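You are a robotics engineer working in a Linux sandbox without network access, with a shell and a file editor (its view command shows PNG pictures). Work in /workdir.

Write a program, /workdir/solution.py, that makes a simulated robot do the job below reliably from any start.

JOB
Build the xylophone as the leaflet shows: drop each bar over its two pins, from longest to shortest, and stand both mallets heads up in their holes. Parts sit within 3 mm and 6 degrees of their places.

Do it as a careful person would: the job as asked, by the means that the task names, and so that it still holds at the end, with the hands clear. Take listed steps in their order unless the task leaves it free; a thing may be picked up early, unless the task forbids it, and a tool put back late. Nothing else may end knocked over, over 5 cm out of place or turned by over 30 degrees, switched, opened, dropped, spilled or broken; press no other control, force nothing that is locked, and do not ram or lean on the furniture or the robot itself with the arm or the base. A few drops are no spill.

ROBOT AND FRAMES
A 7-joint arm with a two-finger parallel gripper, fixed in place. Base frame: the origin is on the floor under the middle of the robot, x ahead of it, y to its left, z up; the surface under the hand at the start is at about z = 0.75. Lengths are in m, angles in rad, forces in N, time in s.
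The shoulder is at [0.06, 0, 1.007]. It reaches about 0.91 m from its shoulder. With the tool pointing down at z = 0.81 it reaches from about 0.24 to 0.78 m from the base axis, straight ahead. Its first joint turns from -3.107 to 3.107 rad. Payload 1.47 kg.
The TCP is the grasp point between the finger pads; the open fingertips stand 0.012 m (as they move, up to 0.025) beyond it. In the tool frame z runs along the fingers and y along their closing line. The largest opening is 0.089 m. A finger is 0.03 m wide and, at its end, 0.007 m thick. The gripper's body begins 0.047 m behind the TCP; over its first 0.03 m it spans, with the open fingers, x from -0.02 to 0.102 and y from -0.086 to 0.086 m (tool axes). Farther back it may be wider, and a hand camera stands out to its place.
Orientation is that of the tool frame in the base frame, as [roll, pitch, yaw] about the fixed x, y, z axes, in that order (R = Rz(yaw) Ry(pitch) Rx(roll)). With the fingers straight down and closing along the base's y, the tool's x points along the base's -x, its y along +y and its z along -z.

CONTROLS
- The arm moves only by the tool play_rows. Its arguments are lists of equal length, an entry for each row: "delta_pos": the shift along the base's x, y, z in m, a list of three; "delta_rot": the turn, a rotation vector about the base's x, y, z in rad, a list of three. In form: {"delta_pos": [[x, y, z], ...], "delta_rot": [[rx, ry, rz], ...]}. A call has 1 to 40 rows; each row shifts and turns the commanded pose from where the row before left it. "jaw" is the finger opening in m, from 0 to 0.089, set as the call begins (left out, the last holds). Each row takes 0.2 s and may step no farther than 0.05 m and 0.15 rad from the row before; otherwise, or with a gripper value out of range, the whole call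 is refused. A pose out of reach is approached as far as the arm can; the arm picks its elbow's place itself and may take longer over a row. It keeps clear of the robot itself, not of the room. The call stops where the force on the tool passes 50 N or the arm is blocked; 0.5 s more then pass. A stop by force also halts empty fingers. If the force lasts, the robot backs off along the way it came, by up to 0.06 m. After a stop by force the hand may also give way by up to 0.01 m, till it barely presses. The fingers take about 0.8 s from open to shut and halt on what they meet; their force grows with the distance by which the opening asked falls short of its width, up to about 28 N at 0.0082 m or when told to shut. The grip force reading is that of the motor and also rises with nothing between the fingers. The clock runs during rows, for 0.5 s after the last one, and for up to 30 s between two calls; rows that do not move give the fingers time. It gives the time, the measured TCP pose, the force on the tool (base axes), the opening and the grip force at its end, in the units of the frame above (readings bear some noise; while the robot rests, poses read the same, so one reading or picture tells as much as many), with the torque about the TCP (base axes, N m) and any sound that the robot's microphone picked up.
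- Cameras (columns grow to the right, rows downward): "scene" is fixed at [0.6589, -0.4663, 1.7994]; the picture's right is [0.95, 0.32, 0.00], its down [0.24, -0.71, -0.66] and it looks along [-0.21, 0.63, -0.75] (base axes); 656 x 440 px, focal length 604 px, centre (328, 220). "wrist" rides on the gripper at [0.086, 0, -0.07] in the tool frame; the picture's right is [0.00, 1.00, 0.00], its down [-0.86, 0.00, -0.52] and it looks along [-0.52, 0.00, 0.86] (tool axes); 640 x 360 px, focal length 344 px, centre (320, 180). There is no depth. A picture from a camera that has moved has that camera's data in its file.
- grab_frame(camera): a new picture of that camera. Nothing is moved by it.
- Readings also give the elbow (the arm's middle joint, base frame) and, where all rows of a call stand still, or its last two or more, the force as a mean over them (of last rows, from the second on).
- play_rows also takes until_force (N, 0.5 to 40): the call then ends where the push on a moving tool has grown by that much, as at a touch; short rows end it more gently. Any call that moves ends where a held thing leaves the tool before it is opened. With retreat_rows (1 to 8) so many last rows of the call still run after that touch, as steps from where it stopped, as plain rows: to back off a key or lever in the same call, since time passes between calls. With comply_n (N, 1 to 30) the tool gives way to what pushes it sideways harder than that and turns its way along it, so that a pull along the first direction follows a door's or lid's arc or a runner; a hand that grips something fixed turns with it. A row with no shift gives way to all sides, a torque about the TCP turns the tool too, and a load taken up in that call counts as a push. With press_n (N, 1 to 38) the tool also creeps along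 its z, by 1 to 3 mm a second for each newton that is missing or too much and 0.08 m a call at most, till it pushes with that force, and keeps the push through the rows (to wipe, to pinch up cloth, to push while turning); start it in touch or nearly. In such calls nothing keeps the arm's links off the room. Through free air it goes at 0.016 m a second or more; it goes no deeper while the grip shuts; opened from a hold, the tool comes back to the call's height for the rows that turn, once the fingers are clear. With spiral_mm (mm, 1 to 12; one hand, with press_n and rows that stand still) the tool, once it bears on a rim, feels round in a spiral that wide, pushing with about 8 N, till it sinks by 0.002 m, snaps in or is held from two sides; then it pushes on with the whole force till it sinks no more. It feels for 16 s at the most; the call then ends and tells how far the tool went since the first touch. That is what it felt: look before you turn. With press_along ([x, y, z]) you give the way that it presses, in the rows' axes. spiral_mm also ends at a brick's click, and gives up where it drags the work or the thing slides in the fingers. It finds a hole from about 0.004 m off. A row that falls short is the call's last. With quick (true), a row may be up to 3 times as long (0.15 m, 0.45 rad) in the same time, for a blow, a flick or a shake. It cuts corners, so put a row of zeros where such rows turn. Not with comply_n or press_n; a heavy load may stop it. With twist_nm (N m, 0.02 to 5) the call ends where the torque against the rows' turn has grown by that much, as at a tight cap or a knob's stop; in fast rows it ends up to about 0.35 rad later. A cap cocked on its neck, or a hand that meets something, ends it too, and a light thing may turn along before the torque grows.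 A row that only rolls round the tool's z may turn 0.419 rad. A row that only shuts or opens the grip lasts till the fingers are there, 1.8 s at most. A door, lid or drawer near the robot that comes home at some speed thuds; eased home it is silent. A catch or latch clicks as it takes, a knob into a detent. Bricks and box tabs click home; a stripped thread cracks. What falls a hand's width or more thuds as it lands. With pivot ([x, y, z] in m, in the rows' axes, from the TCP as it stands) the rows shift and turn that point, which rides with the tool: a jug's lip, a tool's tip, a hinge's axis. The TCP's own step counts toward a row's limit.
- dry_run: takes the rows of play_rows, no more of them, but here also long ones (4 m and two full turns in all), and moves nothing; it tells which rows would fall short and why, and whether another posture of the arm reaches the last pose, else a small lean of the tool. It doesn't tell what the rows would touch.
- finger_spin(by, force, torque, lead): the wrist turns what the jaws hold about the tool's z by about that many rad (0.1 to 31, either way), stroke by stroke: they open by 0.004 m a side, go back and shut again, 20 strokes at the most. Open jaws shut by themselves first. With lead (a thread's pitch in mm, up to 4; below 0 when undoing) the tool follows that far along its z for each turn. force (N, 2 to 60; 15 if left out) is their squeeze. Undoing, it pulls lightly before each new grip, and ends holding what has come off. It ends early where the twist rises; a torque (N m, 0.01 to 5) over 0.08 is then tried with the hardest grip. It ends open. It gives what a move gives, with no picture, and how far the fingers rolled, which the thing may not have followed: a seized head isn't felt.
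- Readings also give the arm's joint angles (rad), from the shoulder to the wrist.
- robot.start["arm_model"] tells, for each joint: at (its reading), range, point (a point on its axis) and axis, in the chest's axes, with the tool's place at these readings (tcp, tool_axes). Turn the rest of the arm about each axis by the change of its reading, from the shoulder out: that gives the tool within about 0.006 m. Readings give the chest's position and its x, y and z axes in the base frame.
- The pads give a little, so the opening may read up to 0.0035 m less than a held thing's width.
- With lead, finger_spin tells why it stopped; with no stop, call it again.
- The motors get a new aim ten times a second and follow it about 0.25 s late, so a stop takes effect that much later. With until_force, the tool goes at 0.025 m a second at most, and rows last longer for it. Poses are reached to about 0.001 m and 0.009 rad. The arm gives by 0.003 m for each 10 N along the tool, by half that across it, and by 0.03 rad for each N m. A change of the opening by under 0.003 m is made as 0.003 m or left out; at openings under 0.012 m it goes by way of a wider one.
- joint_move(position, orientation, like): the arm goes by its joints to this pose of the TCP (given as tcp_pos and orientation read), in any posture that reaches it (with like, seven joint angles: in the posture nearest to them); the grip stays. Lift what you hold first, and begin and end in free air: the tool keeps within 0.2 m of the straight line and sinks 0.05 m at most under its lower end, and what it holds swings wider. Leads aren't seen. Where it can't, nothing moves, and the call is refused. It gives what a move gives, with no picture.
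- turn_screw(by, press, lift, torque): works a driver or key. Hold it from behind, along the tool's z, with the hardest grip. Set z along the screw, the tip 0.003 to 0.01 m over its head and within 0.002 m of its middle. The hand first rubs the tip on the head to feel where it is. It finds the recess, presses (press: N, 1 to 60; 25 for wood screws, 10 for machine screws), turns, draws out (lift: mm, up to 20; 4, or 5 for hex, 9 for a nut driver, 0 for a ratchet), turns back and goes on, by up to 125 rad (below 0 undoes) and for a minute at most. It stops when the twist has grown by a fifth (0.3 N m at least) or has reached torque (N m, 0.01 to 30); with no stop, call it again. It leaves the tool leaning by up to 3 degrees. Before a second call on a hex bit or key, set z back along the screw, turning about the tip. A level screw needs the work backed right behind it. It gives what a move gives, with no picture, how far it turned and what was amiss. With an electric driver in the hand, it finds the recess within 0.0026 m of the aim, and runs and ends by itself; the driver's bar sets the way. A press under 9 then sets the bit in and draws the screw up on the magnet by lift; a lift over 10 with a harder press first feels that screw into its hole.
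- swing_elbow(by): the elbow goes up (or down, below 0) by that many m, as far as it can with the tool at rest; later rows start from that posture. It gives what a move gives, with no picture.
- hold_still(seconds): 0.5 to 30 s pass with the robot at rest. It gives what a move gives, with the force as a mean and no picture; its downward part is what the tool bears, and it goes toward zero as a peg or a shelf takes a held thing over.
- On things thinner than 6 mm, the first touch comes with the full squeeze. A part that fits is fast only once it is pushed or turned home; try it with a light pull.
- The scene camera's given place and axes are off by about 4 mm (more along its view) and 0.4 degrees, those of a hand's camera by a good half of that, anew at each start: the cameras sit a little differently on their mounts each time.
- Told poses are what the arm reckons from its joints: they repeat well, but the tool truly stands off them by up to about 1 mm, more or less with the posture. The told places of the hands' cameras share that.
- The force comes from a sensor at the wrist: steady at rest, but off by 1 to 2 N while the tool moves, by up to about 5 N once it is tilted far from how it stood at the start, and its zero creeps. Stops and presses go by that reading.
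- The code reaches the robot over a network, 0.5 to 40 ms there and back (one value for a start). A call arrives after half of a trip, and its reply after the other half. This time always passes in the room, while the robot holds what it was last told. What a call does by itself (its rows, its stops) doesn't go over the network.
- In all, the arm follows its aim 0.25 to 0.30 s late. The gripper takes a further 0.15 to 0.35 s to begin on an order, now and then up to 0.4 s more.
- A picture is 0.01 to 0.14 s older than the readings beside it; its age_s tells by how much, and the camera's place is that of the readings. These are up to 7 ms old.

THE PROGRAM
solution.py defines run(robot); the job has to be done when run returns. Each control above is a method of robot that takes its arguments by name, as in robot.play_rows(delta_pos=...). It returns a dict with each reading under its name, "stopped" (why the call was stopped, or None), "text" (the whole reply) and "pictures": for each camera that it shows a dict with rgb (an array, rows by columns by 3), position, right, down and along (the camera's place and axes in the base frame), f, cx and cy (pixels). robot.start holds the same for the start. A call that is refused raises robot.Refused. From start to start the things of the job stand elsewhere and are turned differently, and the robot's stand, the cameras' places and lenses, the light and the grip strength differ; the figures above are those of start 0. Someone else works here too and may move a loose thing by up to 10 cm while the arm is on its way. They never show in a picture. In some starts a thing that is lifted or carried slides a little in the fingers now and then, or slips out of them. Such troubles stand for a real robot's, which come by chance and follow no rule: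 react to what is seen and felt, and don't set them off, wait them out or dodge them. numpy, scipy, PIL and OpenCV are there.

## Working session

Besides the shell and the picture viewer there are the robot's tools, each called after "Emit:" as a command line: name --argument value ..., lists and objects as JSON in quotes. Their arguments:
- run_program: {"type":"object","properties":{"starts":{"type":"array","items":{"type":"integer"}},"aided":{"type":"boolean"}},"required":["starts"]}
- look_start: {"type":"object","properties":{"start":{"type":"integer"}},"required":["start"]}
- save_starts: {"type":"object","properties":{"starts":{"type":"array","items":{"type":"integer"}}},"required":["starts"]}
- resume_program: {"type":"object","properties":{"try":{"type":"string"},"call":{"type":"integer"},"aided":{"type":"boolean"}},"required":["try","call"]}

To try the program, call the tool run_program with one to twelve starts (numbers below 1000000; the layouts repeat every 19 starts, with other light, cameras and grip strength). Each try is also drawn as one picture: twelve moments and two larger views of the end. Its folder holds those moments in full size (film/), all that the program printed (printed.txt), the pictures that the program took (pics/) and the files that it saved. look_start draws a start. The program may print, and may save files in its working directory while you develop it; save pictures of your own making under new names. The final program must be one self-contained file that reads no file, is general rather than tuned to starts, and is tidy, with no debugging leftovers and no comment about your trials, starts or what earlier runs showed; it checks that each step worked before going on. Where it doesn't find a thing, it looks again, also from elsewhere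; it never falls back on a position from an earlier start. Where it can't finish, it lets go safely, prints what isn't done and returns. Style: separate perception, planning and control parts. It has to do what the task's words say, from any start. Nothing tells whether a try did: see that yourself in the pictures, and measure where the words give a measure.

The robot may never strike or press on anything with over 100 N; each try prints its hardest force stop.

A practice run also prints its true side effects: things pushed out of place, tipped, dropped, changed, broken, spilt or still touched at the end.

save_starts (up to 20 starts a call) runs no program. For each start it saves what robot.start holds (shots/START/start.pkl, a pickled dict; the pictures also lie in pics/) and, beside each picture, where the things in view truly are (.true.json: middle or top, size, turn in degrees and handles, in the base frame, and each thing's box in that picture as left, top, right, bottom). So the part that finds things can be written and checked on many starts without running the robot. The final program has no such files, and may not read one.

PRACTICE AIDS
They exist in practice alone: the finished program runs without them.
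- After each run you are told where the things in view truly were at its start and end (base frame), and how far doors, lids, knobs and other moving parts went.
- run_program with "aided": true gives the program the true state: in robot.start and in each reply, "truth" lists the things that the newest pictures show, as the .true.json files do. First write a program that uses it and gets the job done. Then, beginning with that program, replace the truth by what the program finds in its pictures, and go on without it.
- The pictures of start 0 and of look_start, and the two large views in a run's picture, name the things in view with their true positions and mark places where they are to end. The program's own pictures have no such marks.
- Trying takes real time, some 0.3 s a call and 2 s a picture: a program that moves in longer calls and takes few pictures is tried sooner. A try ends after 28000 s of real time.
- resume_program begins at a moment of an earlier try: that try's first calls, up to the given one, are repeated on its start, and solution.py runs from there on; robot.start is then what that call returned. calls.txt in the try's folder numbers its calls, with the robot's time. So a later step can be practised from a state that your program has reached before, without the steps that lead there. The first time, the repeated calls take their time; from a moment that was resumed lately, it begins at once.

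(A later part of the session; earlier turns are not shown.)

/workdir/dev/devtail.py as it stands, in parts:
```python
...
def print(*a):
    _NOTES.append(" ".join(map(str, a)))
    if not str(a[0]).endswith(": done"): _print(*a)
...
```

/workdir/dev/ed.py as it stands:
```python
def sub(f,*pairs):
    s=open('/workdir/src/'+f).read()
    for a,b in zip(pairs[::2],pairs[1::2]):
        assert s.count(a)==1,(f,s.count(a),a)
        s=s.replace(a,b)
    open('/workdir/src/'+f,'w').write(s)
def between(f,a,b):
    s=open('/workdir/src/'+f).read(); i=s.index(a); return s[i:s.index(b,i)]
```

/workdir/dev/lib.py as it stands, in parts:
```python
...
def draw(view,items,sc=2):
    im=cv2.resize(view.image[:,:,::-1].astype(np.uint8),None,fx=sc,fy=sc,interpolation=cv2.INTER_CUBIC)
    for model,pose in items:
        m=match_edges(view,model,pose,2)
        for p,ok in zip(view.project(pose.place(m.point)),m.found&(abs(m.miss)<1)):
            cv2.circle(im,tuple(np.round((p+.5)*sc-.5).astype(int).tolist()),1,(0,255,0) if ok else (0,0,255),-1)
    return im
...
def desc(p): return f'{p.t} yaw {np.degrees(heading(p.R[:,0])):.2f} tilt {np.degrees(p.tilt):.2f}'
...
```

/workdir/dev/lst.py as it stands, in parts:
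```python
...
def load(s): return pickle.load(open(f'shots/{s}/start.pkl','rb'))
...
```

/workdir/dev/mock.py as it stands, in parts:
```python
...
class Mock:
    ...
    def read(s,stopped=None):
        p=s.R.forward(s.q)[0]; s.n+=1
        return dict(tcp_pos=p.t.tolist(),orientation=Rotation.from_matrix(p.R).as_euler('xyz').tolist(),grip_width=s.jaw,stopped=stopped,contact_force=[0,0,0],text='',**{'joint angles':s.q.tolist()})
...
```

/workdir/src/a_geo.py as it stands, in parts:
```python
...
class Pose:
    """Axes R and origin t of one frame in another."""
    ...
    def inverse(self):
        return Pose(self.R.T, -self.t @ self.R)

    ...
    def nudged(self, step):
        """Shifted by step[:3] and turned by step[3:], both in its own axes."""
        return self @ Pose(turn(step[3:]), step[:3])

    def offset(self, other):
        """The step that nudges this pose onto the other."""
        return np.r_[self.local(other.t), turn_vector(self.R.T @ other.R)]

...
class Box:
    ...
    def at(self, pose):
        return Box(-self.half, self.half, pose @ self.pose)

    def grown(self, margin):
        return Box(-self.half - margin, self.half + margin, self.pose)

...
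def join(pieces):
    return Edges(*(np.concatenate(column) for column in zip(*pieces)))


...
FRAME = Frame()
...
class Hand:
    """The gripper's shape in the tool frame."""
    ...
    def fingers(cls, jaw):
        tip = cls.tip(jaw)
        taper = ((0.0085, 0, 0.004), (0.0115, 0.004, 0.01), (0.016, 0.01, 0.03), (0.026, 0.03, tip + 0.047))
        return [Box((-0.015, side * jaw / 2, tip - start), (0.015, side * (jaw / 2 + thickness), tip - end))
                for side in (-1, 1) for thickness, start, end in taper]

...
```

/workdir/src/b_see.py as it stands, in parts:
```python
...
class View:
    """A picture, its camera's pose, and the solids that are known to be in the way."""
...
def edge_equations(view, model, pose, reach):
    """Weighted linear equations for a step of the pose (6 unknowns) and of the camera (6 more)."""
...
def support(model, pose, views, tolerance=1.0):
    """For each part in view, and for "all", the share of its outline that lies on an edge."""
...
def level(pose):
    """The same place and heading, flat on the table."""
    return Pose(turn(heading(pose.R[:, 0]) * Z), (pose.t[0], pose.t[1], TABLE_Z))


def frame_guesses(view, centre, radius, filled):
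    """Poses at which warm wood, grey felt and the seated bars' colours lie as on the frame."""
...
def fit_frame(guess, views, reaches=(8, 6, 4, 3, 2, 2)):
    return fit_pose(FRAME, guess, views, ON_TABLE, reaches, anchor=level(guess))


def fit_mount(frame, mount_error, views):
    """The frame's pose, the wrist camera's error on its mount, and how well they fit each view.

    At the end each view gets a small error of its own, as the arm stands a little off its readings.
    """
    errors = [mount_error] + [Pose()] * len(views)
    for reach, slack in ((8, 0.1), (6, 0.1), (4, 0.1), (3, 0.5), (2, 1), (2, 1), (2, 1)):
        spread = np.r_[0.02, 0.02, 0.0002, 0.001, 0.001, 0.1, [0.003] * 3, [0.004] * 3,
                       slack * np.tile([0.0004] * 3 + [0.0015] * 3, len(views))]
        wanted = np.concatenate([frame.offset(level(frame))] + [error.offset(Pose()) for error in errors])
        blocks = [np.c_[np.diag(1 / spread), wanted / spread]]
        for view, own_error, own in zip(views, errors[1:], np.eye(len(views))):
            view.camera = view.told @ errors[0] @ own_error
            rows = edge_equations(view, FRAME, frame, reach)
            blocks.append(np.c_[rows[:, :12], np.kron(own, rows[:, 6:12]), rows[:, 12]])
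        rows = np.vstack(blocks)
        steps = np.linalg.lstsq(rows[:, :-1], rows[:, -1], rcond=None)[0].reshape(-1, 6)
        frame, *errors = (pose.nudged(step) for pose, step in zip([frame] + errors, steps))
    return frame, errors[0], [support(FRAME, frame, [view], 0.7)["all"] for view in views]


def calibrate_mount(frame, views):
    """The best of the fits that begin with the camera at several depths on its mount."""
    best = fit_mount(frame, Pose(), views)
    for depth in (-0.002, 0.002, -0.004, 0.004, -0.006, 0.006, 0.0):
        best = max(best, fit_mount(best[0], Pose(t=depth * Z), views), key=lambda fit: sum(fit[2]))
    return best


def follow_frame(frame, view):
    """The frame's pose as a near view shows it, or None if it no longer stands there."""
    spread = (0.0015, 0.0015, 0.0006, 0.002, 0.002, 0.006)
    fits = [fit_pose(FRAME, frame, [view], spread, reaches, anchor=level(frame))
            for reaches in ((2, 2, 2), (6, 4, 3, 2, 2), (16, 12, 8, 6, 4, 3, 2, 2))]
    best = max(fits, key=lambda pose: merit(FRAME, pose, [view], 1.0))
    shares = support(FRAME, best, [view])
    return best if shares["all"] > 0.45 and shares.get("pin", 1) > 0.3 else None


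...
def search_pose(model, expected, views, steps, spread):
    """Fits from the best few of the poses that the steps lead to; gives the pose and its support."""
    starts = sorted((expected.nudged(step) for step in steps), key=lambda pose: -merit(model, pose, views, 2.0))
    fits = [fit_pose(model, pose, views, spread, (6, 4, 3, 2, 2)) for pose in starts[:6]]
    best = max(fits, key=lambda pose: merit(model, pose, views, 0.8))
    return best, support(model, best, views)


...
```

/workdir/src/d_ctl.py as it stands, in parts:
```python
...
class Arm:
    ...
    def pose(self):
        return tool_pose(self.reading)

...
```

View /workdir/runs/020_start20024/film.png

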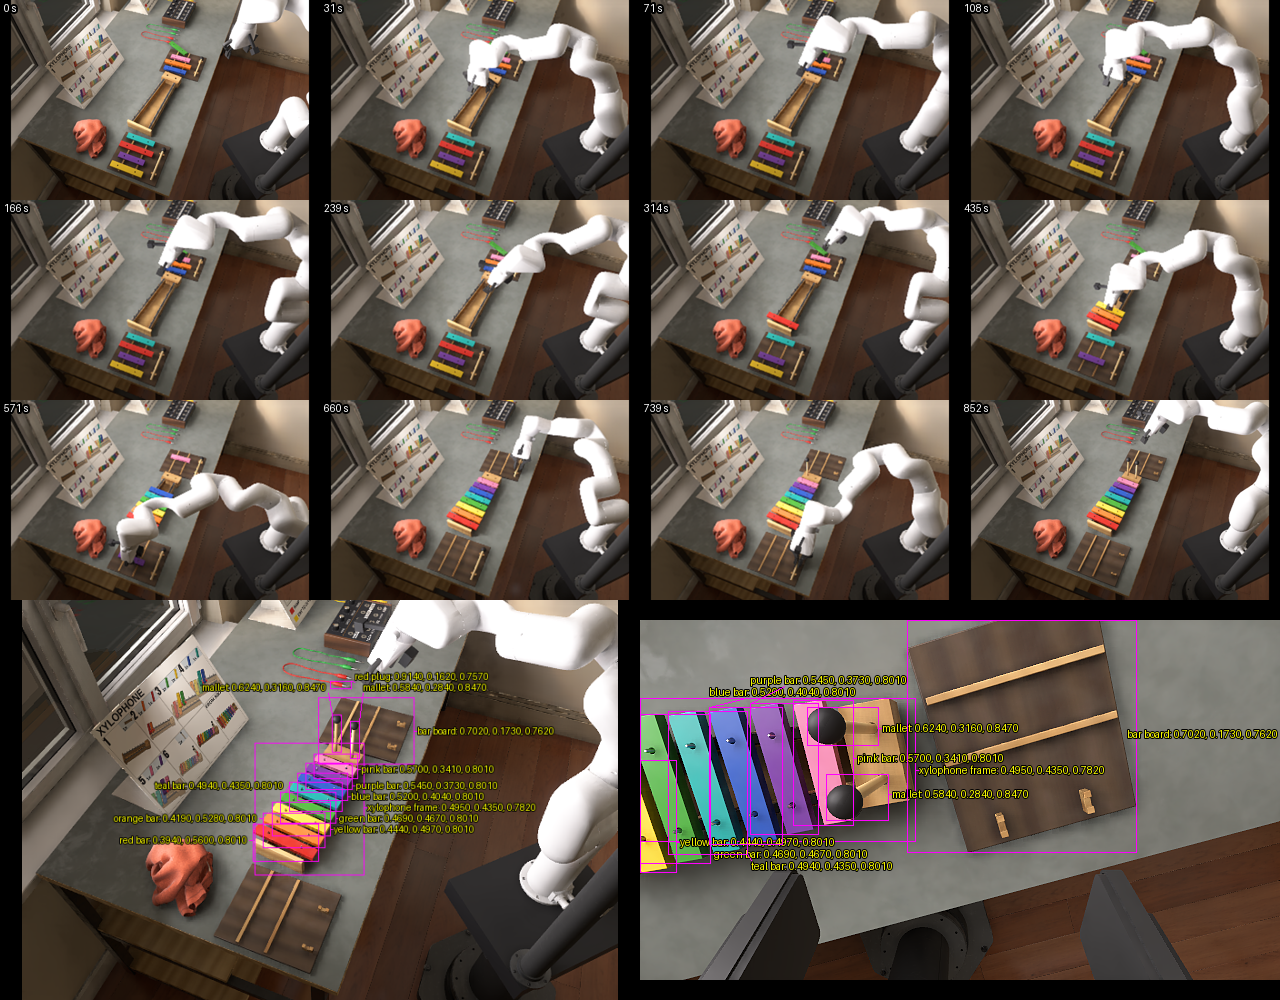

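```bash
cd /workdir && cat runs/020_start20024/pics/009_wrist.json; cat > dev/t_cal.py <<'E'
exec(open('/workdir/dev/lib.py').read())
def picview(f,mount=Pose()):
    j=json.load(open(f[:-4]+'.json')); j=dict(j,rgb=cv2.imread(f)[:,:,::-1])
    v=View(j,[],mount)
    if 'wrist' in f:
        tool=v.told@Hand.CAMERA.inverse()
        v.screens=[b.grown(0.001).at(tool) for b in Hand.fingers(0.089)]
    return v
def pics(run):
    return [f for f in sorted(glob.glob(f'/workdir/runs/{run}/pics/*wrist.png'),key=lambda f:int(os.path.basename(f).split('_')[0])) if not os.path.basename(f).startswith('000')]
def first_frame(v):
    g=frame_guesses(v,v.camera.t+v.camera.R[:,2]*(.77-v.camera.t[2])/v.camera.R[2,2],.4,[]); fits=[fit_frame(x,[v]) for x in g]
    return max(fits,key=lambda f:support(FRAME,f,[v])['all'])
if __name__=='__main__':
    fs=pics('020_start20024')
    for a in range(8):
        vs=[picview(f) for f in fs[5*a:5*a+5]]
        fr=first_frame(vs[0])
        f2,m,q=calibrate_mount(fr,vs[1:])
        print(a,desc(fr),support(FRAME,fr,[vs[0]])['all'].round(2),'->',desc(f2),Pose().offset(m)*1000,np.round(q,2))
        if a in(0,7):
            cv2.imwrite(f'/tmp/cal{a}.png',np.vstack([np.hstack([draw(v,[(FRAME,f2)],1.5) for v in vs[1+2*r:3+2*r]]) for r in (0,1)]))
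E
python3 dev/t_cal.py
```

```text
{"position": [0.4203, 0.5167, 1.0367], "right": [0.7491, 0.6624, -0.0028], "down": [0.5677, -0.6399, 0.518], "along": [0.3414, -0.3896, -0.8553], "f": 344.2, "cx": 320.0, "cy": 180.0, "age_s": 0.023}0 [0.49   0.4374 0.7521] yaw -51.29 tilt 0.02 0.86 -> [0.4931 0.4362 0.75  ] yaw -51.31 tilt 0.01 [ 1.0575 -0.9081  3.7544  5.2049  3.0272 -0.3073] [0.79 0.84 0.35 0.67]
1 [0.4896 0.4373 0.752 ] yaw -51.29 tilt 0.02 0.85 -> [0.4928 0.4359 0.75  ] yaw -51.34 tilt 0.01 [ 0.967  -0.2756  4.0066  6.223   3.4584  0.4639] [0.81 0.85 0.36 0.68]
2 [0.49  0.437 0.752] yaw -51.30 tilt 0.02 0.86 -> [0.4929 0.4358 0.7501] yaw -51.35 tilt 0.01 [ 1.3366 -1.6267  2.621   3.5873  1.7404  0.2964] [0.8  0.81 0.41 0.6 ]
3 [0.4899 0.4372 0.7519] yaw -51.28 tilt 0.03 0.87 -> [0.4922 0.4359 0.75  ] yaw -51.31 tilt 0.01 [ 0.9552 -0.0855  3.9805  6.5688  2.9547 -0.0228] [0.8  0.85 0.38 0.64]
4 [0.4897 0.4369 0.7519] yaw -51.28 tilt 0.04 0.85 -> [0.4943 0.4356 0.75  ] yaw -51.43 tilt 0.02 [ 2.2455 -0.8282  2.7891  4.8449  3.1868  2.0223] [0.76 0.76 0.36 0.68]
5 [0.4895 0.437  0.7519] yaw -51.27 tilt 0.03 0.86 -> [0.4926 0.4361 0.75  ] yaw -51.30 tilt 0.02 [ 1.2372 -0.525   3.0948  5.8768  3.4698  0.1576] [0.77 0.82 0.3  0.58]
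6 [0.4894 0.4373 0.7518] yaw -51.28 tilt 0.03 0.86 -> [0.493  0.4359 0.75  ] yaw -51.30 tilt 0.01 [ 1.6452 -1.4808  2.3707  3.8924  2.8273  0.5134] [0.82 0.82 0.34 0.66]
7 [0.489  0.4371 0.7518] yaw -51.27 tilt 0.04 0.87 -> [0.494  0.4359 0.75  ] yaw -51.36 tilt 0.00 [ 2.3186 -0.7954  2.3945  6.0182  3.4484  1.3641] [0.77 0.76 0.75 0.51]
```

View /tmp/cal0.png

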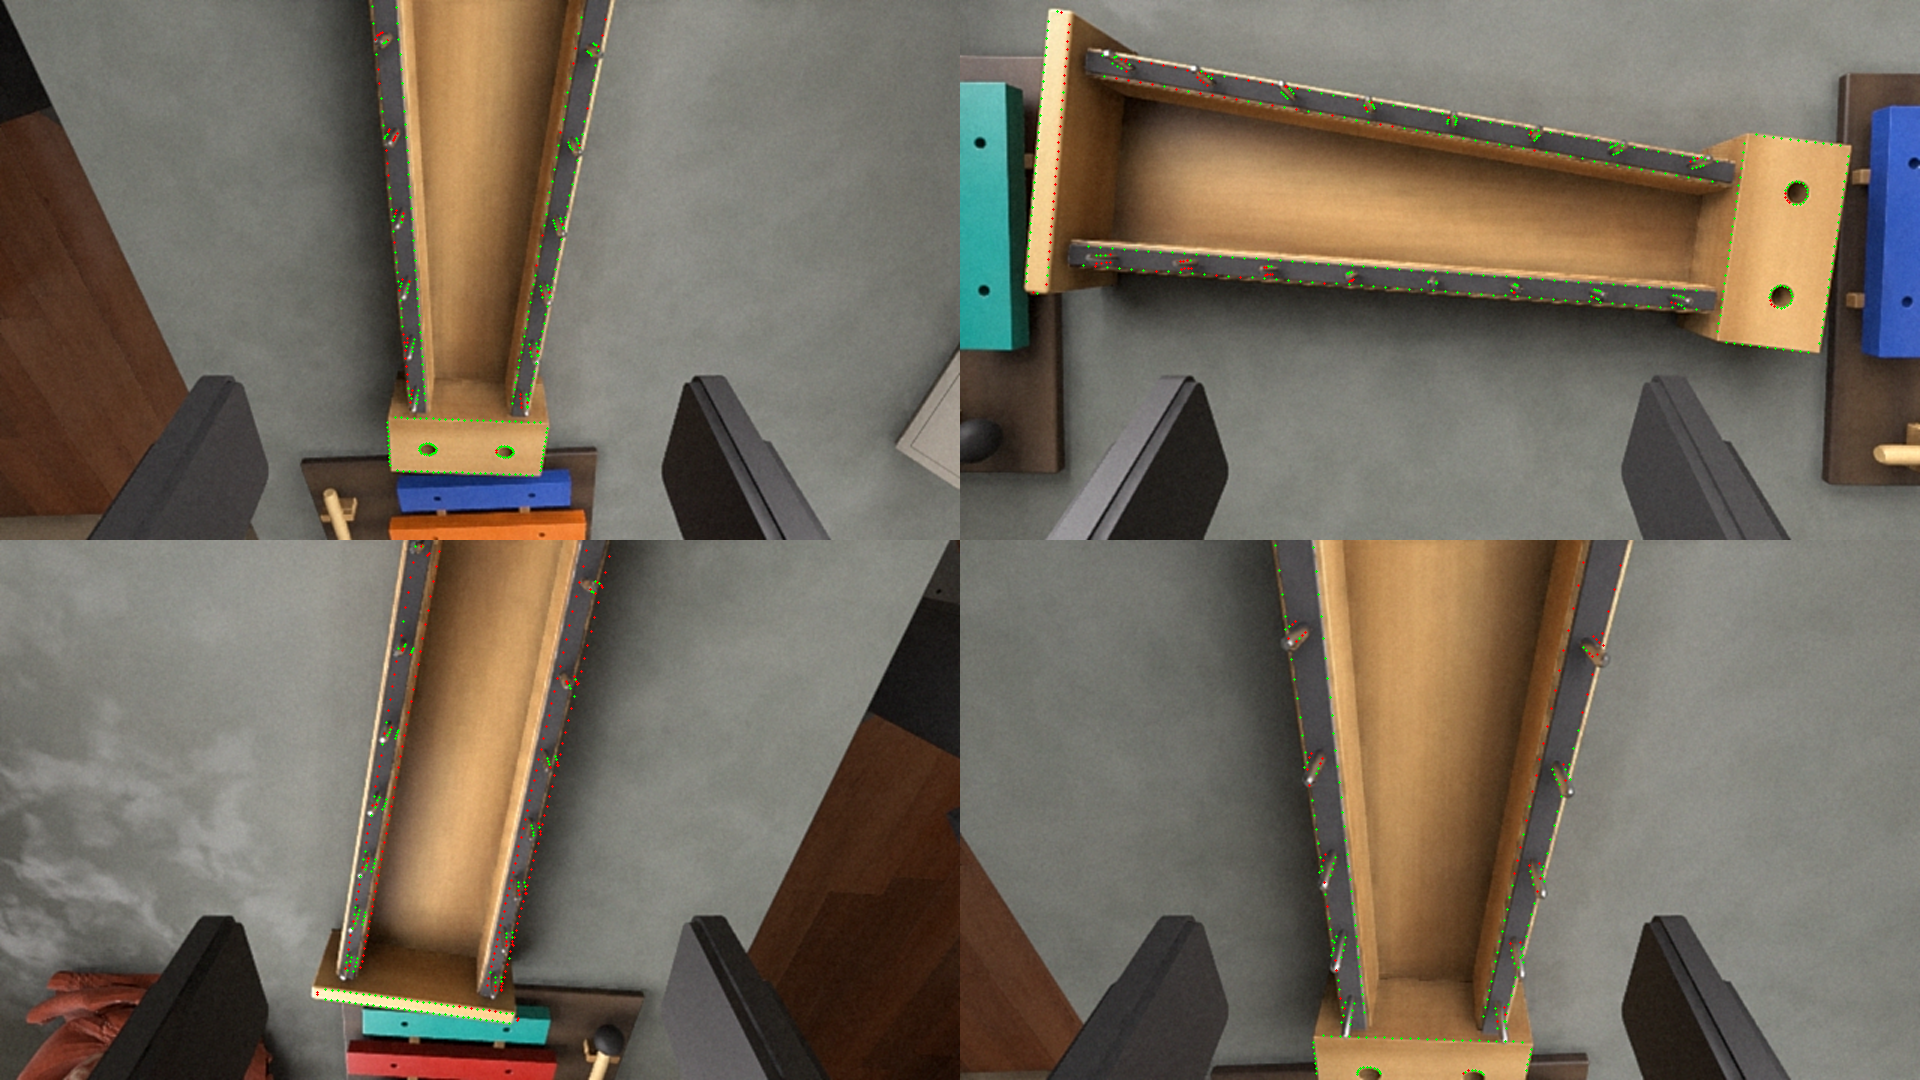

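```bash
cd /workdir && python3 - <<'E'
exec(open('/workdir/dev/ed.py').read())
old=between('b_see.py','def fit_mount(','def follow_frame(')
open('/workdir/dev/old_cal.py','w').write(old.replace('calibrate_mount','old_calibrate_mount'))
new='''def frame_near(frame, view):
    """The frame's pose as one view alone shows it, within a camera's error of where it is expected."""
    shifts = np.arange(-0.016, 0.017, 0.002)
    steps = (np.r_[x, y, 0, 0, 0, 0] for x, y in itertools.product(shifts, shifts))
    return search_pose(FRAME, frame, [view], steps, (0.02, 0.02, 0.004, 0.005, 0.005, 0.01))[0]


def calibrate_mount(frame, views):
    """The frame's pose, the wrist camera's error on its mount, and how well they fit each view.

    Each view begins with an error of its own, by which it fits. Only a little of that may remain,
    as the arm stands a little off its readings; the rest has to be common to all of them.
    """
    errors = [Pose()] + [view.told.inverse() @ frame @ frame_near(frame, view).inverse() @ view.told for view in views]
    spread = np.r_[0.02, 0.02, 0.0002, 0.001, 0.001, 0.1, [0.003] * 3, [0.004] * 3,
                   np.tile([0.0004] * 3 + [0.0015] * 3, len(views))]
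    for reach in (2, 3, 2, 2, 2):
        wanted = np.concatenate([frame.offset(level(frame))] + [error.offset(Pose()) for error in errors])
        blocks = [np.c_[np.diag(1 / spread), wanted / spread]]
        for view, own_error, own in zip(views, errors[1:], np.eye(len(views))):
            view.camera = view.told @ errors[0] @ own_error
            rows = edge_equations(view, FRAME, frame, reach)
            blocks.append(np.c_[rows[:, :12], np.kron(own, rows[:, 6:12]), rows[:, 12]])
        rows = np.vstack(blocks)
        steps = np.linalg.lstsq(rows[:, :-1], rows[:, -1], rcond=None)[0].reshape(-1, 6)
        frame, *errors = (pose.nudged(step) for pose, step in zip([frame] + errors, steps))
    return frame, errors[0], [support(FRAME, frame, [view], 0.7)["all"] for view in views]


'''
sub('b_see.py',old,new)
E
cat > dev/t_cal2.py <<'E'
import sys
__name__='x'
exec(open('/workdir/dev/t_cal.py').read())
exec(open('/workdir/dev/old_cal.py').read())
from multiprocessing import Pool
cv2.setNumThreads(1)
def job(a):
    run,k=a
    fs=pics(run)[5*k:5*k+5]
    out=f'{run:16s}{k} '
    try:
        res=[]
        for fn in (old_calibrate_mount,calibrate_mount):
            vs=[picview(f) for f in fs]
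            if not res: fr=first_frame(vs[0])
            t=time.process_time(); f2,m,q=fn(fr,vs[1:]); res.append((f2,m,q,time.process_time()-t))
        (f1,m1,q1,_),(f2,m2,q2,t)=res
        return out+f'old {np.round(q1,2)} new {np.round(q2,2)} dframe {np.round(f1.offset(f2)[:3]*1000,1)} mount {np.round(Pose().offset(m2)*1000,1)} dm {np.round(m1.offset(m2)*1000,1)} {t:.1f}s'
    except Exception as e: return out+repr(e)
runs=[(os.path.basename(d),0) for r in ('017','018','019','020') for d in sorted(glob.glob(f'/workdir/runs/{r}_*'))]+[('020_start20024',k) for k in range(1,8)]
with Pool(os.cpu_count()) as p:
    for l in p.imap(job,runs): print(l)
E
nproc; OMP_NUM_THREADS=1 OPENBLAS_NUM_THREADS=1 python3 - <<'E'
import re
s=open('/workdir/dev/t_cal2.py').read().replace("__name__='x'\nexec(open('/workdir/dev/t_cal.py').read())","exec(open('/workdir/dev/t_cal.py').read().split('if __name__')[0])")
open('/workdir/dev/t_cal2.py','w').write(s)
E
OMP_NUM_THREADS=1 OPENBLAS_NUM_THREADS=1 timeout 550 python3 dev/t_cal2.py
```

```text
2
017_start10028  0 old [0.94 0.82 0.78 0.8 ] new [0.9  0.8  0.75 0.73] dframe [ 0.7 -0.4 -0.1] mount [-1.4  1.9 -3.1 -0.6 -1.2 -0.7] dm [ 0.2  2.3  1.1  4.9 -0.  -0.3] 4.2s
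017_start1019   0 old [0.76 0.84 0.8  0.82] new [0.77 0.84 0.8  0.82] dframe [-0.  0.  0.] mount [-0.5 -1.2  1.1  1.2  1.4 -0.8] dm [ 0.1 -0.   0.  -0.1 -0.1  0.1] 3.8s
017_start2020   0 old [0.76 0.76 0.69 0.73] new [0.76 0.75 0.69 0.74] dframe [0.1 0.  0. ] mount [ 1.  -1.6  1.8  2.5 -4.1 -2.4] dm [-0.1 -0.  -0.1 -0.   0.2  0.1] 3.8s
017_start3021   0 old [0.9  0.84 0.8  0.87] new [0.84 0.84 0.76 0.77] dframe [-0.8 -0.3 -0. ] mount [-0.5  1.9 -5.5  2.   0.1  0.1] dm [-1.   0.8  0.7  2.5  1.5  0.6] 4.0s
017_start4022   0 old [0.72 0.86 0.86 0.73] new [0.75 0.85 0.87 0.56] dframe [0.3 0.1 0. ] mount [-0.6 -1.8 -0.5 -0.4 -2.2  1.1] dm [ 0.4 -0.1  0.3 -0.7 -1.   1.1] 3.6s
017_start5023   0 old [0.84 0.88 0.85 0.9 ] new [0.82 0.88 0.86 0.9 ] dframe [ 0.  0. -0.] mount [-0.4 -1.4 -4.5  1.5 -1.  -1.1] dm [-0.   0.1 -0.   0.2  0.1  0. ] 3.9s
017_start6024   0 old [0.88 0.83 0.71 0.8 ] new [0.88 0.84 0.71 0.8 ] dframe [ 0.  0. -0.] mount [-0.5  1.  -4.2 -0.4 -2.1 -0.1] dm [-0.  -0.  -0.  -0.1  0.1  0.2] 3.8s
017_start7025   0 old [0.84 0.91 0.81 0.77] new [0.84 0.9  0.81 0.77] dframe [-0. -0.  0.] mount [ 0.4 -3.5  2.7 -0.6 -0.2  0. ] dm [-0.  -0.   0.  -0.   0.1 -0. ] 4.0s
017_start8026   0 old [0.89 0.92 0.88 0.76] new [0.9  0.92 0.87 0.79] dframe [-0.  0.  0.] mount [ 2.1 -1.5  1.4 -0.2 -0.1  0.4] dm [ 0.1 -0.1 -0.  -0.2 -0.3 -0.2] 3.8s
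017_start9027   0 old [0.92 0.89 0.83 0.86] new [0.87 0.82 0.73 0.8 ] dframe [-0.  -0.6 -0. ] mount [-1.9  5.1 -3.4  5.9  1.   1.4] dm [-2.2  2.3  1.8  3.9  5.2  1.1] 3.8s
018_start12     0 old [0.88 0.85 0.72 0.8 ] new [0.89 0.83 0.73 0.78] dframe [0.4 0.  0. ] mount [-2.  -0.2 -1.2 -1.5 -3.2  0. ] dm [-0.2 -0.2 -0.2 -0.8  0.9  0.1] 3.7s
018_start17     0 old [0.74 0.81 0.7  0.7 ] new [0.73 0.81 0.55 0.71] dframe [ 0.9 -0.2 -0. ] mount [ 2.3  3.2 -5.1  1.1 -0.7  0.7] dm [-0.1  1.   0.5  1.4  0.4  0.8] 3.8s
018_start2      0 old [0.84 0.9  0.89 0.82] new [0.85 0.89 0.88 0.82] dframe [-0.3  0.   0. ] mount [ 1.8 -0.8  1.2 -1.2  4.3  0.4] dm [ 0.2 -0.2 -0.1 -0.3 -0.5 -0.2] 3.7s
018_start5      0 old [0.85 0.86 0.86 0.84] new [0.85 0.86 0.86 0.84] dframe [-0.  0.  0.] mount [-2.  -1.6 -0.2  0.2 -0.   0.2] dm [-0.1  0.  -0.  -0.   0.2  0.2] 3.8s
018_start7      0 old [0.9  0.93 0.9  0.91] new [0.87 0.92 0.75 0.7 ] dframe [-0.6 -0.1 -0. ] mount [-2.5 -1.2 -7.2 -0.3  0.5 -1.4] dm [-1.2 -0.5  0.6 -1.5  3.1  0.9] 4.0s
018_start9      0 old [0.87 0.9  0.94 0.88] new [0.71 0.87 0.95 0.89] dframe [ 0.2 -0.1 -0. ] mount [-1.9 -2.9  4.1 -1.6  0.   1.2] dm [-0.1  0.4 -0.4  1.4  0.   0.2] 4.0s
019_start1      0 old [0.96 0.87 0.82 0.85] new [0.96 0.87 0.82 0.84] dframe [ 0.1 -0.  -0. ] mount [-0.9  0.   6.3 -4.5 -2.6 -0.4] dm [ 0.   0.1  0.1  0.2 -0.1  0. ] 3.8s
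019_start10     0 old [0.53 0.79 0.86 0.41] new [0.75 0.8  0.67 0.44] dframe [ 1.9 -0.8 -0.1] mount [ 2.4 -1.3  4.8  0.3  3.4 -1.7] dm [ 2.8  0.2 -1.4 -2.1 -3.6 -3.7] 3.7s
019_start16     0 old [0.78 0.6  0.81 0.71] new [0.79 0.61 0.83 0.75] dframe [ 0.  -0.1 -0. ] mount [-2.   1.4 -3.5  0.3  0.7  2.1] dm [ 0.1 -0.1 -0.3  0.2 -0.4  0.2] 3.7s
019_start4      0 old [0.78 0.78 0.88 0.72] new [0.77 0.79 0.88 0.73] dframe [-0. -0.  0.] mount [-1.8  0.1 -0.   0.2 -1.  -0.4] dm [-0.1 -0.  -0.  -0.1  0.2  0.1] 3.7s
020_start20010  0 old [0.77 0.85 0.95 0.79] new [0.77 0.85 0.95 0.78] dframe [-0.  0. -0.] mount [-0.   0.2  2.3 -1.3  1.9  1.6] dm [ 0.  -0.   0.  -0.1 -0.  -0. ] 4.0s
020_start20011  0 old [0.62 0.83 0.84 0.67] new [0.64 0.8  0.8  0.5 ] dframe [-0.6 -0.2 -0. ] mount [-2.  -0.2  4.6 -2.4  1.4 -1.3] dm [-1.  -0.5 -1.1 -1.8  2.5 -1.9] 3.7s
020_start20012  0 old [0.85 0.85 0.88 0.87] new [0.85 0.85 0.87 0.86] dframe [ 0. -0.  0.] mount [ 1.4 -0.9 -2.3  1.9  1.3  0.2] dm [ 0.  0.  0.  0. -0. -0.] 3.7s
020_start20016  0 old [0.72 0.82 0.89 0.71] new [0.73 0.83 0.88 0.71] dframe [-0.  0. -0.] mount [-0.7  2.4 -2.6  2.4 -1.1 -0.1] dm [-0.   0.   0.   0.1 -0.   0.2] 3.6s
020_start20017  0 old [0.8  0.85 0.91 0.86] new [0.81 0.85 0.91 0.85] dframe [-0.  0. -0.] mount [ 0.1  0.3  2.5 -0.6 -3.3 -2. ] dm [ 0. -0.  0. -0. -0.  0.] 3.7s
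020_start20018  0 old [0.89 0.86 0.85 0.85] new [0.9  0.86 0.85 0.85] dframe [-0.1  0.   0. ] mount [ 0.2  1.6 -3.2 -0.2 -3.4 -0.9] dm [-0.1  0.1  0.   0.1  0.3  0.2] 3.5s
020_start20023  0 old [0.66 0.85 0.8  0.64] new [0.65 0.84 0.8  0.57] dframe [ 0.8  0.2 -0. ] mount [ 0.1  3.4 -4.2  1.  -2.1  0.3] dm [ 0.9  1.  -0.2  1.6 -2.5 -1.1] 3.5s
020_start20024  0 old [0.79 0.84 0.35 0.67] new [0.85 0.85 0.83 0.74] dframe [ 0.8  1.5 -0. ] mount [ 2.8 -2.7  3.2  1.3  2.5 -0.6] dm [ 1.7 -1.8 -0.5 -3.9 -0.5 -0.3] 3.6s
020_start20025  0 old [0.8  0.83 0.74 0.83] new [0.75 0.8  0.73 0.53] dframe [ 0.5 -0.3 -0.1] mount [ 1.7  2.4 -3.7  2.6  0.7 -0.6] dm [ 0.6  1.6  1.2  2.9 -0.6  0. ] 3.6s
020_start20024  1 old [0.81 0.85 0.36 0.68] new [0.83 0.84 0.85 0.75] dframe [ 1.   1.7 -0. ] mount [ 3.  -2.6  3.1  1.3  2.7 -0.4] dm [ 2.  -2.3 -0.9 -4.9 -0.8 -0.8] 3.6s
020_start20024  2 old [0.8  0.81 0.41 0.6 ] new [0.87 0.84 0.83 0.72] dframe [ 0.5  1.4 -0. ] mount [ 3.  -2.7  3.1  1.   1.8 -0.9] dm [ 1.7 -1.1  0.5 -2.6  0.  -1.2] 3.6s
020_start20024  3 old [0.8  0.85 0.38 0.64] new [0.86 0.84 0.83 0.75] dframe [ 1.1  1.9 -0. ] mount [ 3.1 -2.6  3.   1.2  1.9 -0.8] dm [ 2.2 -2.5 -1.  -5.4 -1.1 -0.8] 3.5s
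020_start20024  4 old [0.76 0.76 0.36 0.68] new [0.84 0.83 0.83 0.74] dframe [-0.5  0.4  0. ] mount [ 3.1 -2.3  3.   1.4  1.9 -0.4] dm [ 0.8 -1.4  0.2 -3.4 -1.3 -2.4] 3.8s
020_start20024  5 old [0.77 0.82 0.3  0.58] new [0.83 0.83 0.81 0.71] dframe [ 0.8  1.2 -0. ] mount [ 2.9 -2.4  2.8  1.4  2.4 -0.3] dm [ 1.7 -1.9 -0.3 -4.5 -1.1 -0.4] 3.7s
020_start20024  6 old [0.82 0.82 0.34 0.66] new [0.85 0.86 0.83 0.71] dframe [ 0.4  1.  -0. ] mount [ 2.8 -2.4  2.8  1.7  3.3 -0.7] dm [ 1.1 -0.9  0.4 -2.2  0.4 -1.3] 4.1s
020_start20024  7 old [0.77 0.76 0.75 0.51] new [0.86 0.82 0.83 0.74] dframe [-0.5  0.1  0. ] mount [ 3.  -2.5  2.7  1.6  2.2 -0.6] dm [ 0.7 -1.7  0.3 -4.4 -1.3 -1.9] 4.0s
```

```bash
cd /workdir && cat > dev/t_cal3.py <<'E'
import sys
exec(open('/workdir/dev/t_cal.py').read().split('if __name__')[0])
from multiprocessing import Pool
cv2.setNumThreads(1)
OLD=((8, 0.1), (6, 0.1), (4, 0.1), (3, 0.5), (2, 1), (2, 1), (2, 1))
def fm(frame, errors, views, sched=OLD):
    for reach, slack in sched:
        spread = np.r_[0.02, 0.02, 0.0002, 0.001, 0.001, 0.1, [0.003] * 3, [0.004] * 3,
                       slack * np.tile([0.0004] * 3 + [0.0015] * 3, len(views))]
        wanted = np.concatenate([frame.offset(level(frame))] + [error.offset(Pose()) for error in errors])
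        blocks = [np.c_[np.diag(1 / spread), wanted / spread]]
        for view, own_error, own in zip(views, errors[1:], np.eye(len(views))):
            view.camera = view.told @ errors[0] @ own_error
            rows = edge_equations(view, FRAME, frame, reach)
            blocks.append(np.c_[rows[:, :12], np.kron(own, rows[:, 6:12]), rows[:, 12]])
        rows = np.vstack(blocks)
        steps = np.linalg.lstsq(rows[:, :-1], rows[:, -1], rcond=None)[0].reshape(-1, 6)
        frame, *errors = (pose.nudged(step) for pose, step in zip([frame] + errors, steps))
    return frame, errors[0], [support(FRAME, frame, [view], 0.7)["all"] for view in views]
key=lambda fit:sum(fit[2])
def job(a):
    run,k,seed=a
    fs=pics(run)[5*k:5*k+5]
    extra=Pose().nudged(np.random.default_rng(seed).normal(size=6)*(0.002,0.002,0.002,0.002,0.002,0.002)*(seed>0))
    vs=[picview(f) for f in fs]
    for v in vs: v.told=v.camera=v.told@extra
    fr=first_frame(vs[0]); views=vs[1:]; Z0=[Pose()]*len(views)
    own=[v.told.inverse() @ fr @ frame_near(fr, v).inverse() @ v.told for v in views]
    R={}
    def depths(best,keep):
        for depth in (-0.002, 0.002, -0.004, 0.004, -0.006, 0.006, 0.0):
            best = max(best, fm(best[0], [best[1].nudged(np.r_[0,0,depth,0,0,0]) if keep else Pose(t=depth * Z)]+Z0, views), key=key)
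        return best
    R['old']=depths(fm(fr,[Pose()]+Z0,views),False)
    a=fm(fr,[Pose()]+own,views)
    R['own']=a
    R['own+d0']=depths(a,False)
    R['own+dk']=depths(a,True)
    best=a; rnd=np.random.default_rng(0)
    for i in range(16):
        j=rnd.normal(size=6)*(0.001,0.001,0.003,0.002,0.002,0.002)
        best=max(best,fm(best[0],[best[1].nudged(j)]+Z0,views),key=key)
        if i==7: R['own+r8']=best
    R['own+r16']=best
    top=max(R.values(),key=key)
    return (run,k,seed),{n:(key(top)-key(r),min(r[2]),np.linalg.norm(top[1].offset(r[1])[:3])) for n,r in R.items()},top[2]
if __name__=='__main__':
    runs=[(os.path.basename(d),0,s*(1+i)) for s in (0,1) for i,d in enumerate(d for r in ('017','018','019','020') for d in sorted(glob.glob(f'/workdir/runs/{r}_*')))]
    out=[]
    with Pool(2) as p:
        for a,r,q in p.imap(job,runs):
            out.append(r); print(a,np.round(q,2),' '.join(f'{n}:{v[0]:.2f}/{v[2]*1000:.1f}' for n,v in r.items()),flush=True)
    for n in out[0]:
        v=np.array([o[n] for o in out]); print(n,'loss>0.1:',(v[:,0]>0.1).sum(),'max loss',v[:,0].max().round(2),'min share',v[:,1].min().round(2),'dm>1mm',(v[:,2]>.001).sum())
E
OMP_NUM_THREADS=1 OPENBLAS_NUM_THREADS=1 timeout 570 python3 dev/t_cal3.py
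```

```text
('017_start10028', 0, 0) [0.94 0.83 0.78 0.8 ] old:0.00/0.1 own:0.01/0.0 own+d0:0.00/0.1 own+dk:0.00/0.0 own+r8:0.00/0.0 own+r16:0.00/0.0
('017_start1019', 0, 0) [0.76 0.84 0.8  0.82] old:0.00/0.0 own:0.03/0.1 own+d0:0.01/0.0 own+dk:0.01/0.0 own+r8:0.01/0.1 own+r16:0.01/0.0
('017_start2020', 0, 0) [0.77 0.76 0.69 0.76] old:0.02/0.1 own:0.06/0.2 own+d0:0.02/0.1 own+dk:0.00/0.0 own+r8:0.03/0.2 own+r16:0.01/0.2
('017_start3021', 0, 0) [0.9  0.85 0.79 0.87] old:0.00/0.1 own:0.06/0.3 own+d0:0.01/0.1 own+dk:0.00/0.1 own+r8:0.00/0.0 own+r16:0.00/0.0
('017_start4022', 0, 0) [0.76 0.86 0.87 0.73] old:0.05/0.2 own:0.10/0.2 own+d0:0.04/0.2 own+dk:0.04/0.1 own+r8:0.04/0.1 own+r16:0.00/0.0
('017_start5023', 0, 0) [0.84 0.88 0.89 0.9 ] old:0.03/0.2 own:0.03/0.2 own+d0:0.02/0.2 own+dk:0.00/0.0 own+r8:0.01/0.1 own+r16:0.01/0.1
('017_start6024', 0, 0) [0.88 0.83 0.71 0.8 ] old:0.00/0.0 own:0.02/0.1 own+d0:0.01/0.0 own+dk:0.01/0.0 own+r8:0.01/0.0 own+r16:0.01/0.0
('017_start7025', 0, 0) [0.84 0.91 0.81 0.77] old:0.00/0.0 own:0.01/0.0 own+d0:0.01/0.0 own+dk:0.01/0.0 own+r8:0.01/0.0 own+r16:0.00/0.1
('017_start8026', 0, 0) [0.9  0.91 0.88 0.81] old:0.05/0.2 own:0.02/0.0 own+d0:0.02/0.0 own+dk:0.00/0.0 own+r8:0.01/0.0 own+r16:0.01/0.0
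('017_start9027', 0, 0) [0.91 0.89 0.82 0.87] old:0.00/0.0 own:0.01/0.1 own+d0:0.01/0.1 own+dk:0.00/0.0 own+r8:0.00/0.0 own+r16:0.00/0.0
('018_start12', 0, 0) [0.89 0.84 0.73 0.8 ] old:0.01/0.1 own:0.02/0.5 own+d0:0.01/0.1 own+dk:0.02/0.4 own+r8:0.02/0.5 own+r16:0.00/0.0
('018_start17', 0, 0) [0.74 0.81 0.7  0.7 ] old:0.00/0.0 own:0.03/0.2 own+d0:0.00/0.0 own+dk:0.01/0.2 own+r8:0.02/0.2 own+r16:0.00/0.2
('018_start2', 0, 0) [0.86 0.9  0.88 0.83] old:0.01/0.3 own:0.00/0.0 own+d0:0.00/0.0 own+dk:0.00/0.0 own+r8:0.00/0.0 own+r16:0.00/0.0
('018_start5', 0, 0) [0.85 0.87 0.85 0.86] old:0.01/0.1 own:0.00/0.0 own+d0:0.00/0.0 own+dk:0.00/0.0 own+r8:0.00/0.0 own+r16:0.00/0.0
('018_start7', 0, 0) [0.9  0.93 0.9  0.91] old:0.00/0.0 own:0.02/0.1 own+d0:0.01/0.0 own+dk:0.01/0.0 own+r8:0.02/0.1 own+r16:0.01/0.0
('018_start9', 0, 0) [0.86 0.89 0.94 0.91] old:0.02/0.1 own:0.04/0.0 own+d0:0.01/0.1 own+dk:0.00/0.0 own+r8:0.00/0.0 own+r16:0.00/0.0
('019_start1', 0, 0) [0.96 0.87 0.82 0.86] old:0.01/0.0 own:0.01/0.0 own+d0:0.01/0.0 own+dk:0.01/0.0 own+r8:0.00/0.0 own+r16:0.00/0.0
('019_start10', 0, 0) [0.78 0.88 0.89 0.81] old:0.76/2.3 own:0.36/1.0 own+d0:0.36/1.0 own+dk:0.00/0.0 own+r8:0.01/0.1 own+r16:0.01/0.0
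('019_start16', 0, 0) [0.8  0.59 0.78 0.74] old:0.00/0.7 own:0.07/0.1 own+d0:0.00/0.0 own+dk:0.03/0.3 own+r8:0.04/0.1 own+r16:0.01/0.2
('019_start4', 0, 0) [0.79 0.79 0.87 0.74] old:0.03/0.1 own:0.03/0.0 own+d0:0.02/0.1 own+dk:0.01/0.3 own+r8:0.01/0.0 own+r16:0.00/0.0
('020_start20010', 0, 0) [0.78 0.85 0.96 0.8 ] old:0.01/0.0 own:0.02/0.0 own+d0:0.01/0.0 own+dk:0.01/0.0 own+r8:0.00/0.0 own+r16:0.00/0.0
('020_start20011', 0, 0) [0.62 0.84 0.84 0.68] old:0.02/0.1 own:0.09/0.2 own+d0:0.02/0.1 own+dk:0.01/0.1 own+r8:0.00/0.1 own+r16:0.00/0.0
('020_start20012', 0, 0) [0.85 0.86 0.87 0.87] old:0.01/0.0 own:0.01/0.0 own+d0:0.01/0.0 own+dk:0.01/0.0 own+r8:0.00/0.0 own+r16:0.00/0.0
('020_start20016', 0, 0) [0.73 0.83 0.88 0.73] old:0.02/0.1 own:0.03/0.0 own+d0:0.01/0.1 own+dk:0.01/0.0 own+r8:0.01/0.0 own+r16:0.00/0.0
('020_start20017', 0, 0) [0.81 0.85 0.91 0.86] old:0.01/0.0 own:0.03/0.0 own+d0:0.00/0.0 own+dk:0.02/0.0 own+r8:0.02/0.1 own+r16:0.00/0.0
('020_start20018', 0, 0) [0.91 0.86 0.86 0.89] old:0.07/0.2 own:0.06/0.2 own+d0:0.06/0.2 own+dk:0.06/0.1 own+r8:0.00/0.0 own+r16:0.00/0.0
('020_start20023', 0, 0) [0.65 0.87 0.8  0.67] old:0.03/1.2 own:0.16/0.6 own+d0:0.03/1.1 own+dk:0.10/0.9 own+r8:0.00/0.0 own+r16:0.00/0.0
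('020_start20024', 0, 0) [0.84 0.84 0.82 0.76] old:0.62/2.5 own:0.03/0.1 own+d0:0.03/0.1 own+dk:0.00/0.3 own+r8:0.00/0.0 own+r16:0.00/0.0
('020_start20025', 0, 0) [0.79 0.83 0.75 0.83] old:0.00/0.3 own:0.00/0.0 own+d0:0.00/0.0 own+dk:0.00/0.0 own+r8:0.00/0.0 own+r16:0.00/0.0
('017_start10028', 0, 1) [0.95 0.81 0.78 0.82] old:0.01/0.0 own:0.03/0.4 own+d0:0.00/0.0 own+dk:0.02/0.4 own+r8:0.02/0.2 own+r16:0.01/0.5
('017_start1019', 0, 2) [0.76 0.84 0.8  0.83] old:0.01/0.1 own:0.01/0.0 own+d0:0.01/0.0 own+dk:0.00/0.0 own+r8:0.01/0.1 own+r16:0.00/0.0
('017_start2020', 0, 3) [0.77 0.76 0.69 0.74] old:0.71/3.3 own:0.07/0.2 own+d0:0.07/0.2 own+dk:0.01/0.1 own+r8:0.03/0.2 own+r16:0.00/0.0
('017_start3021', 0, 4) [0.9  0.86 0.79 0.86] old:0.07/0.1 own:0.38/2.8 own+d0:0.05/0.1 own+dk:0.02/0.1 own+r8:0.00/0.0 own+r16:0.00/0.0
('017_start4022', 0, 5) [0.76 0.86 0.87 0.74] old:0.07/0.1 own:0.07/0.1 own+d0:0.07/0.1 own+dk:0.05/0.1 own+r8:0.05/0.1 own+r16:0.00/0.0
('017_start5023', 0, 6) [0.84 0.88 0.88 0.9 ] old:1.23/5.1 own:0.03/0.2 own+d0:0.03/0.2 own+dk:0.00/0.0 own+r8:0.01/0.1 own+r16:0.01/0.1
('017_start6024', 0, 7) [0.88 0.83 0.71 0.8 ] old:0.01/0.0 own:0.04/0.1 own+d0:0.02/0.0 own+dk:0.01/0.0 own+r8:0.01/0.1 own+r16:0.00/0.0
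('017_start7025', 0, 8) [0.85 0.9  0.82 0.78] old:1.04/3.4 own:0.03/0.0 own+d0:0.03/0.0 own+dk:0.00/0.0 own+r8:0.01/0.0 own+r16:0.01/0.0
('017_start8026', 0, 9) [0.9  0.92 0.88 0.81] old:0.26/0.6 own:0.02/0.1 own+d0:0.02/0.1 own+dk:0.00/0.0 own+r8:0.01/0.1 own+r16:0.01/0.1
('017_start9027', 0, 10) [0.92 0.89 0.83 0.87] old:0.02/0.0 own:0.02/0.1 own+d0:0.01/0.0 own+dk:0.01/0.0 own+r8:0.01/0.0 own+r16:0.00/0.0
('018_start12', 0, 11) [0.89 0.85 0.73 0.8 ] old:1.28/3.0 own:0.03/0.5 own+d0:0.01/0.1 own+dk:0.02/0.5 own+r8:0.02/0.5 own+r16:0.00/0.0
('018_start17', 0, 12) [0.73 0.8  0.7  0.72] old:0.01/0.3 own:0.02/0.3 own+d0:0.01/0.1 own+dk:0.00/0.0 own+r8:0.01/0.0 own+r16:0.01/0.0
('018_start2', 0, 13) [0.85 0.89 0.88 0.83] old:0.67/1.5 own:0.02/0.0 own+d0:0.02/0.0 own+dk:0.00/0.1 own+r8:0.00/0.0 own+r16:0.00/0.0
('018_start5', 0, 14) [0.86 0.87 0.87 0.84] old:0.08/0.4 own:0.03/0.0 own+d0:0.03/0.0 own+dk:0.00/0.0 own+r8:0.01/0.0 own+r16:0.00/0.0
('018_start7', 0, 15) [0.9  0.93 0.9  0.9 ] old:0.00/0.1 own:0.59/3.1 own+d0:0.01/0.1 own+dk:0.00/0.0 own+r8:0.01/0.1 own+r16:0.00/0.1
('018_start9', 0, 16) [0.86 0.88 0.94 0.9 ] old:0.03/0.2 own:0.01/0.0 own+d0:0.01/0.0 own+dk:0.00/0.0 own+r8:0.00/0.0 own+r16:0.00/0.0
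('019_start1', 0, 17) [0.96 0.88 0.82 0.86] old:0.04/0.1 own:0.04/0.1 own+d0:0.03/0.1 own+dk:0.01/0.0 own+r8:0.01/0.0 own+r16:0.00/0.0
('019_start10', 0, 18) [0.78 0.88 0.89 0.81] old:0.34/0.7 own:0.03/0.1 own+d0:0.03/0.1 own+dk:0.00/0.0 own+r8:0.02/0.0 own+r16:0.02/0.0
('019_start16', 0, 19) [0.78 0.61 0.82 0.81] old:0.01/0.0 own:0.17/0.6 own+d0:0.00/0.0 own+dk:0.10/0.2 own+r8:0.12/0.5 own+r16:0.09/0.2
('019_start4', 0, 20) [0.79 0.8  0.87 0.74] old:0.02/0.1 own:0.03/0.0 own+d0:0.02/0.1 own+dk:0.03/0.3 own+r8:0.03/0.0 own+r16:0.00/0.0
('020_start20010', 0, 21) [0.77 0.85 0.96 0.79] old:0.00/0.0 own:0.44/1.7 own+d0:0.01/0.0 own+dk:0.00/0.0 own+r8:0.00/0.0 own+r16:0.00/0.0
('020_start20011', 0, 22) [0.62 0.83 0.84 0.69] old:0.45/1.1 own:0.11/0.4 own+d0:0.11/0.4 own+dk:0.01/0.1 own+r8:0.02/0.1 own+r16:0.00/0.0
('020_start20012', 0, 23) [0.85 0.86 0.87 0.87] old:0.01/0.0 own:0.01/0.0 own+d0:0.01/0.0 own+dk:0.00/0.0 own+r8:0.00/0.0 own+r16:0.00/0.0
('020_start20016', 0, 24) [0.73 0.83 0.88 0.71] old:0.17/0.8 own:0.02/0.0 own+d0:0.02/0.0 own+dk:0.01/0.0 own+r8:0.00/0.0 own+r16:0.00/0.0
('020_start20017', 0, 25) [0.8  0.85 0.92 0.86] old:0.01/0.0 own:0.01/0.0 own+d0:0.00/0.0 own+dk:0.00/0.0 own+r8:0.00/0.0 own+r16:0.00/0.0
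('020_start20018', 0, 26) [0.9  0.87 0.86 0.86] old:2.06/7.7 own:0.18/0.8 own+d0:0.18/0.8 own+dk:0.05/0.2 own+r8:0.00/0.0 own+r16:0.00/0.0
('020_start20023', 0, 27) [0.65 0.87 0.8  0.67] old:0.20/2.5 own:0.19/0.8 own+d0:0.18/1.8 own+dk:0.09/1.0 own+r8:0.00/0.0 own+r16:0.00/0.0
('020_start20024', 0, 28) [0.85 0.85 0.83 0.74] old:1.18/7.8 own:0.02/0.0 own+d0:0.02/0.0 own+dk:0.00/0.0 own+r8:0.01/0.0 own+r16:0.01/0.1
('020_start20025', 0, 29) [0.79 0.83 0.75 0.84] old:0.00/0.0 own:0.00/0.1 own+d0:0.00/0.1 own+dk:0.00/0.1 own+r8:0.00/0.1 own+r16:0.00/0.1
old loss>0.1: 14 max loss 2.06 min share 0.16 dm>1mm 12
own loss>0.1: 9 max loss 0.59 min share 0.5 dm>1mm 3
own+d0 loss>0.1: 4 max loss 0.36 min share 0.58 dm>1mm 2
own+dk loss>0.1: 1 max loss 0.1 min share 0.56 dm>1mm 0
own+r8 loss>0.1: 1 max loss 0.12 min share 0.59 dm>1mm 0
own+r16 loss>0.1: 0 max loss 0.09 min share 0.59 dm>1mm 0
```

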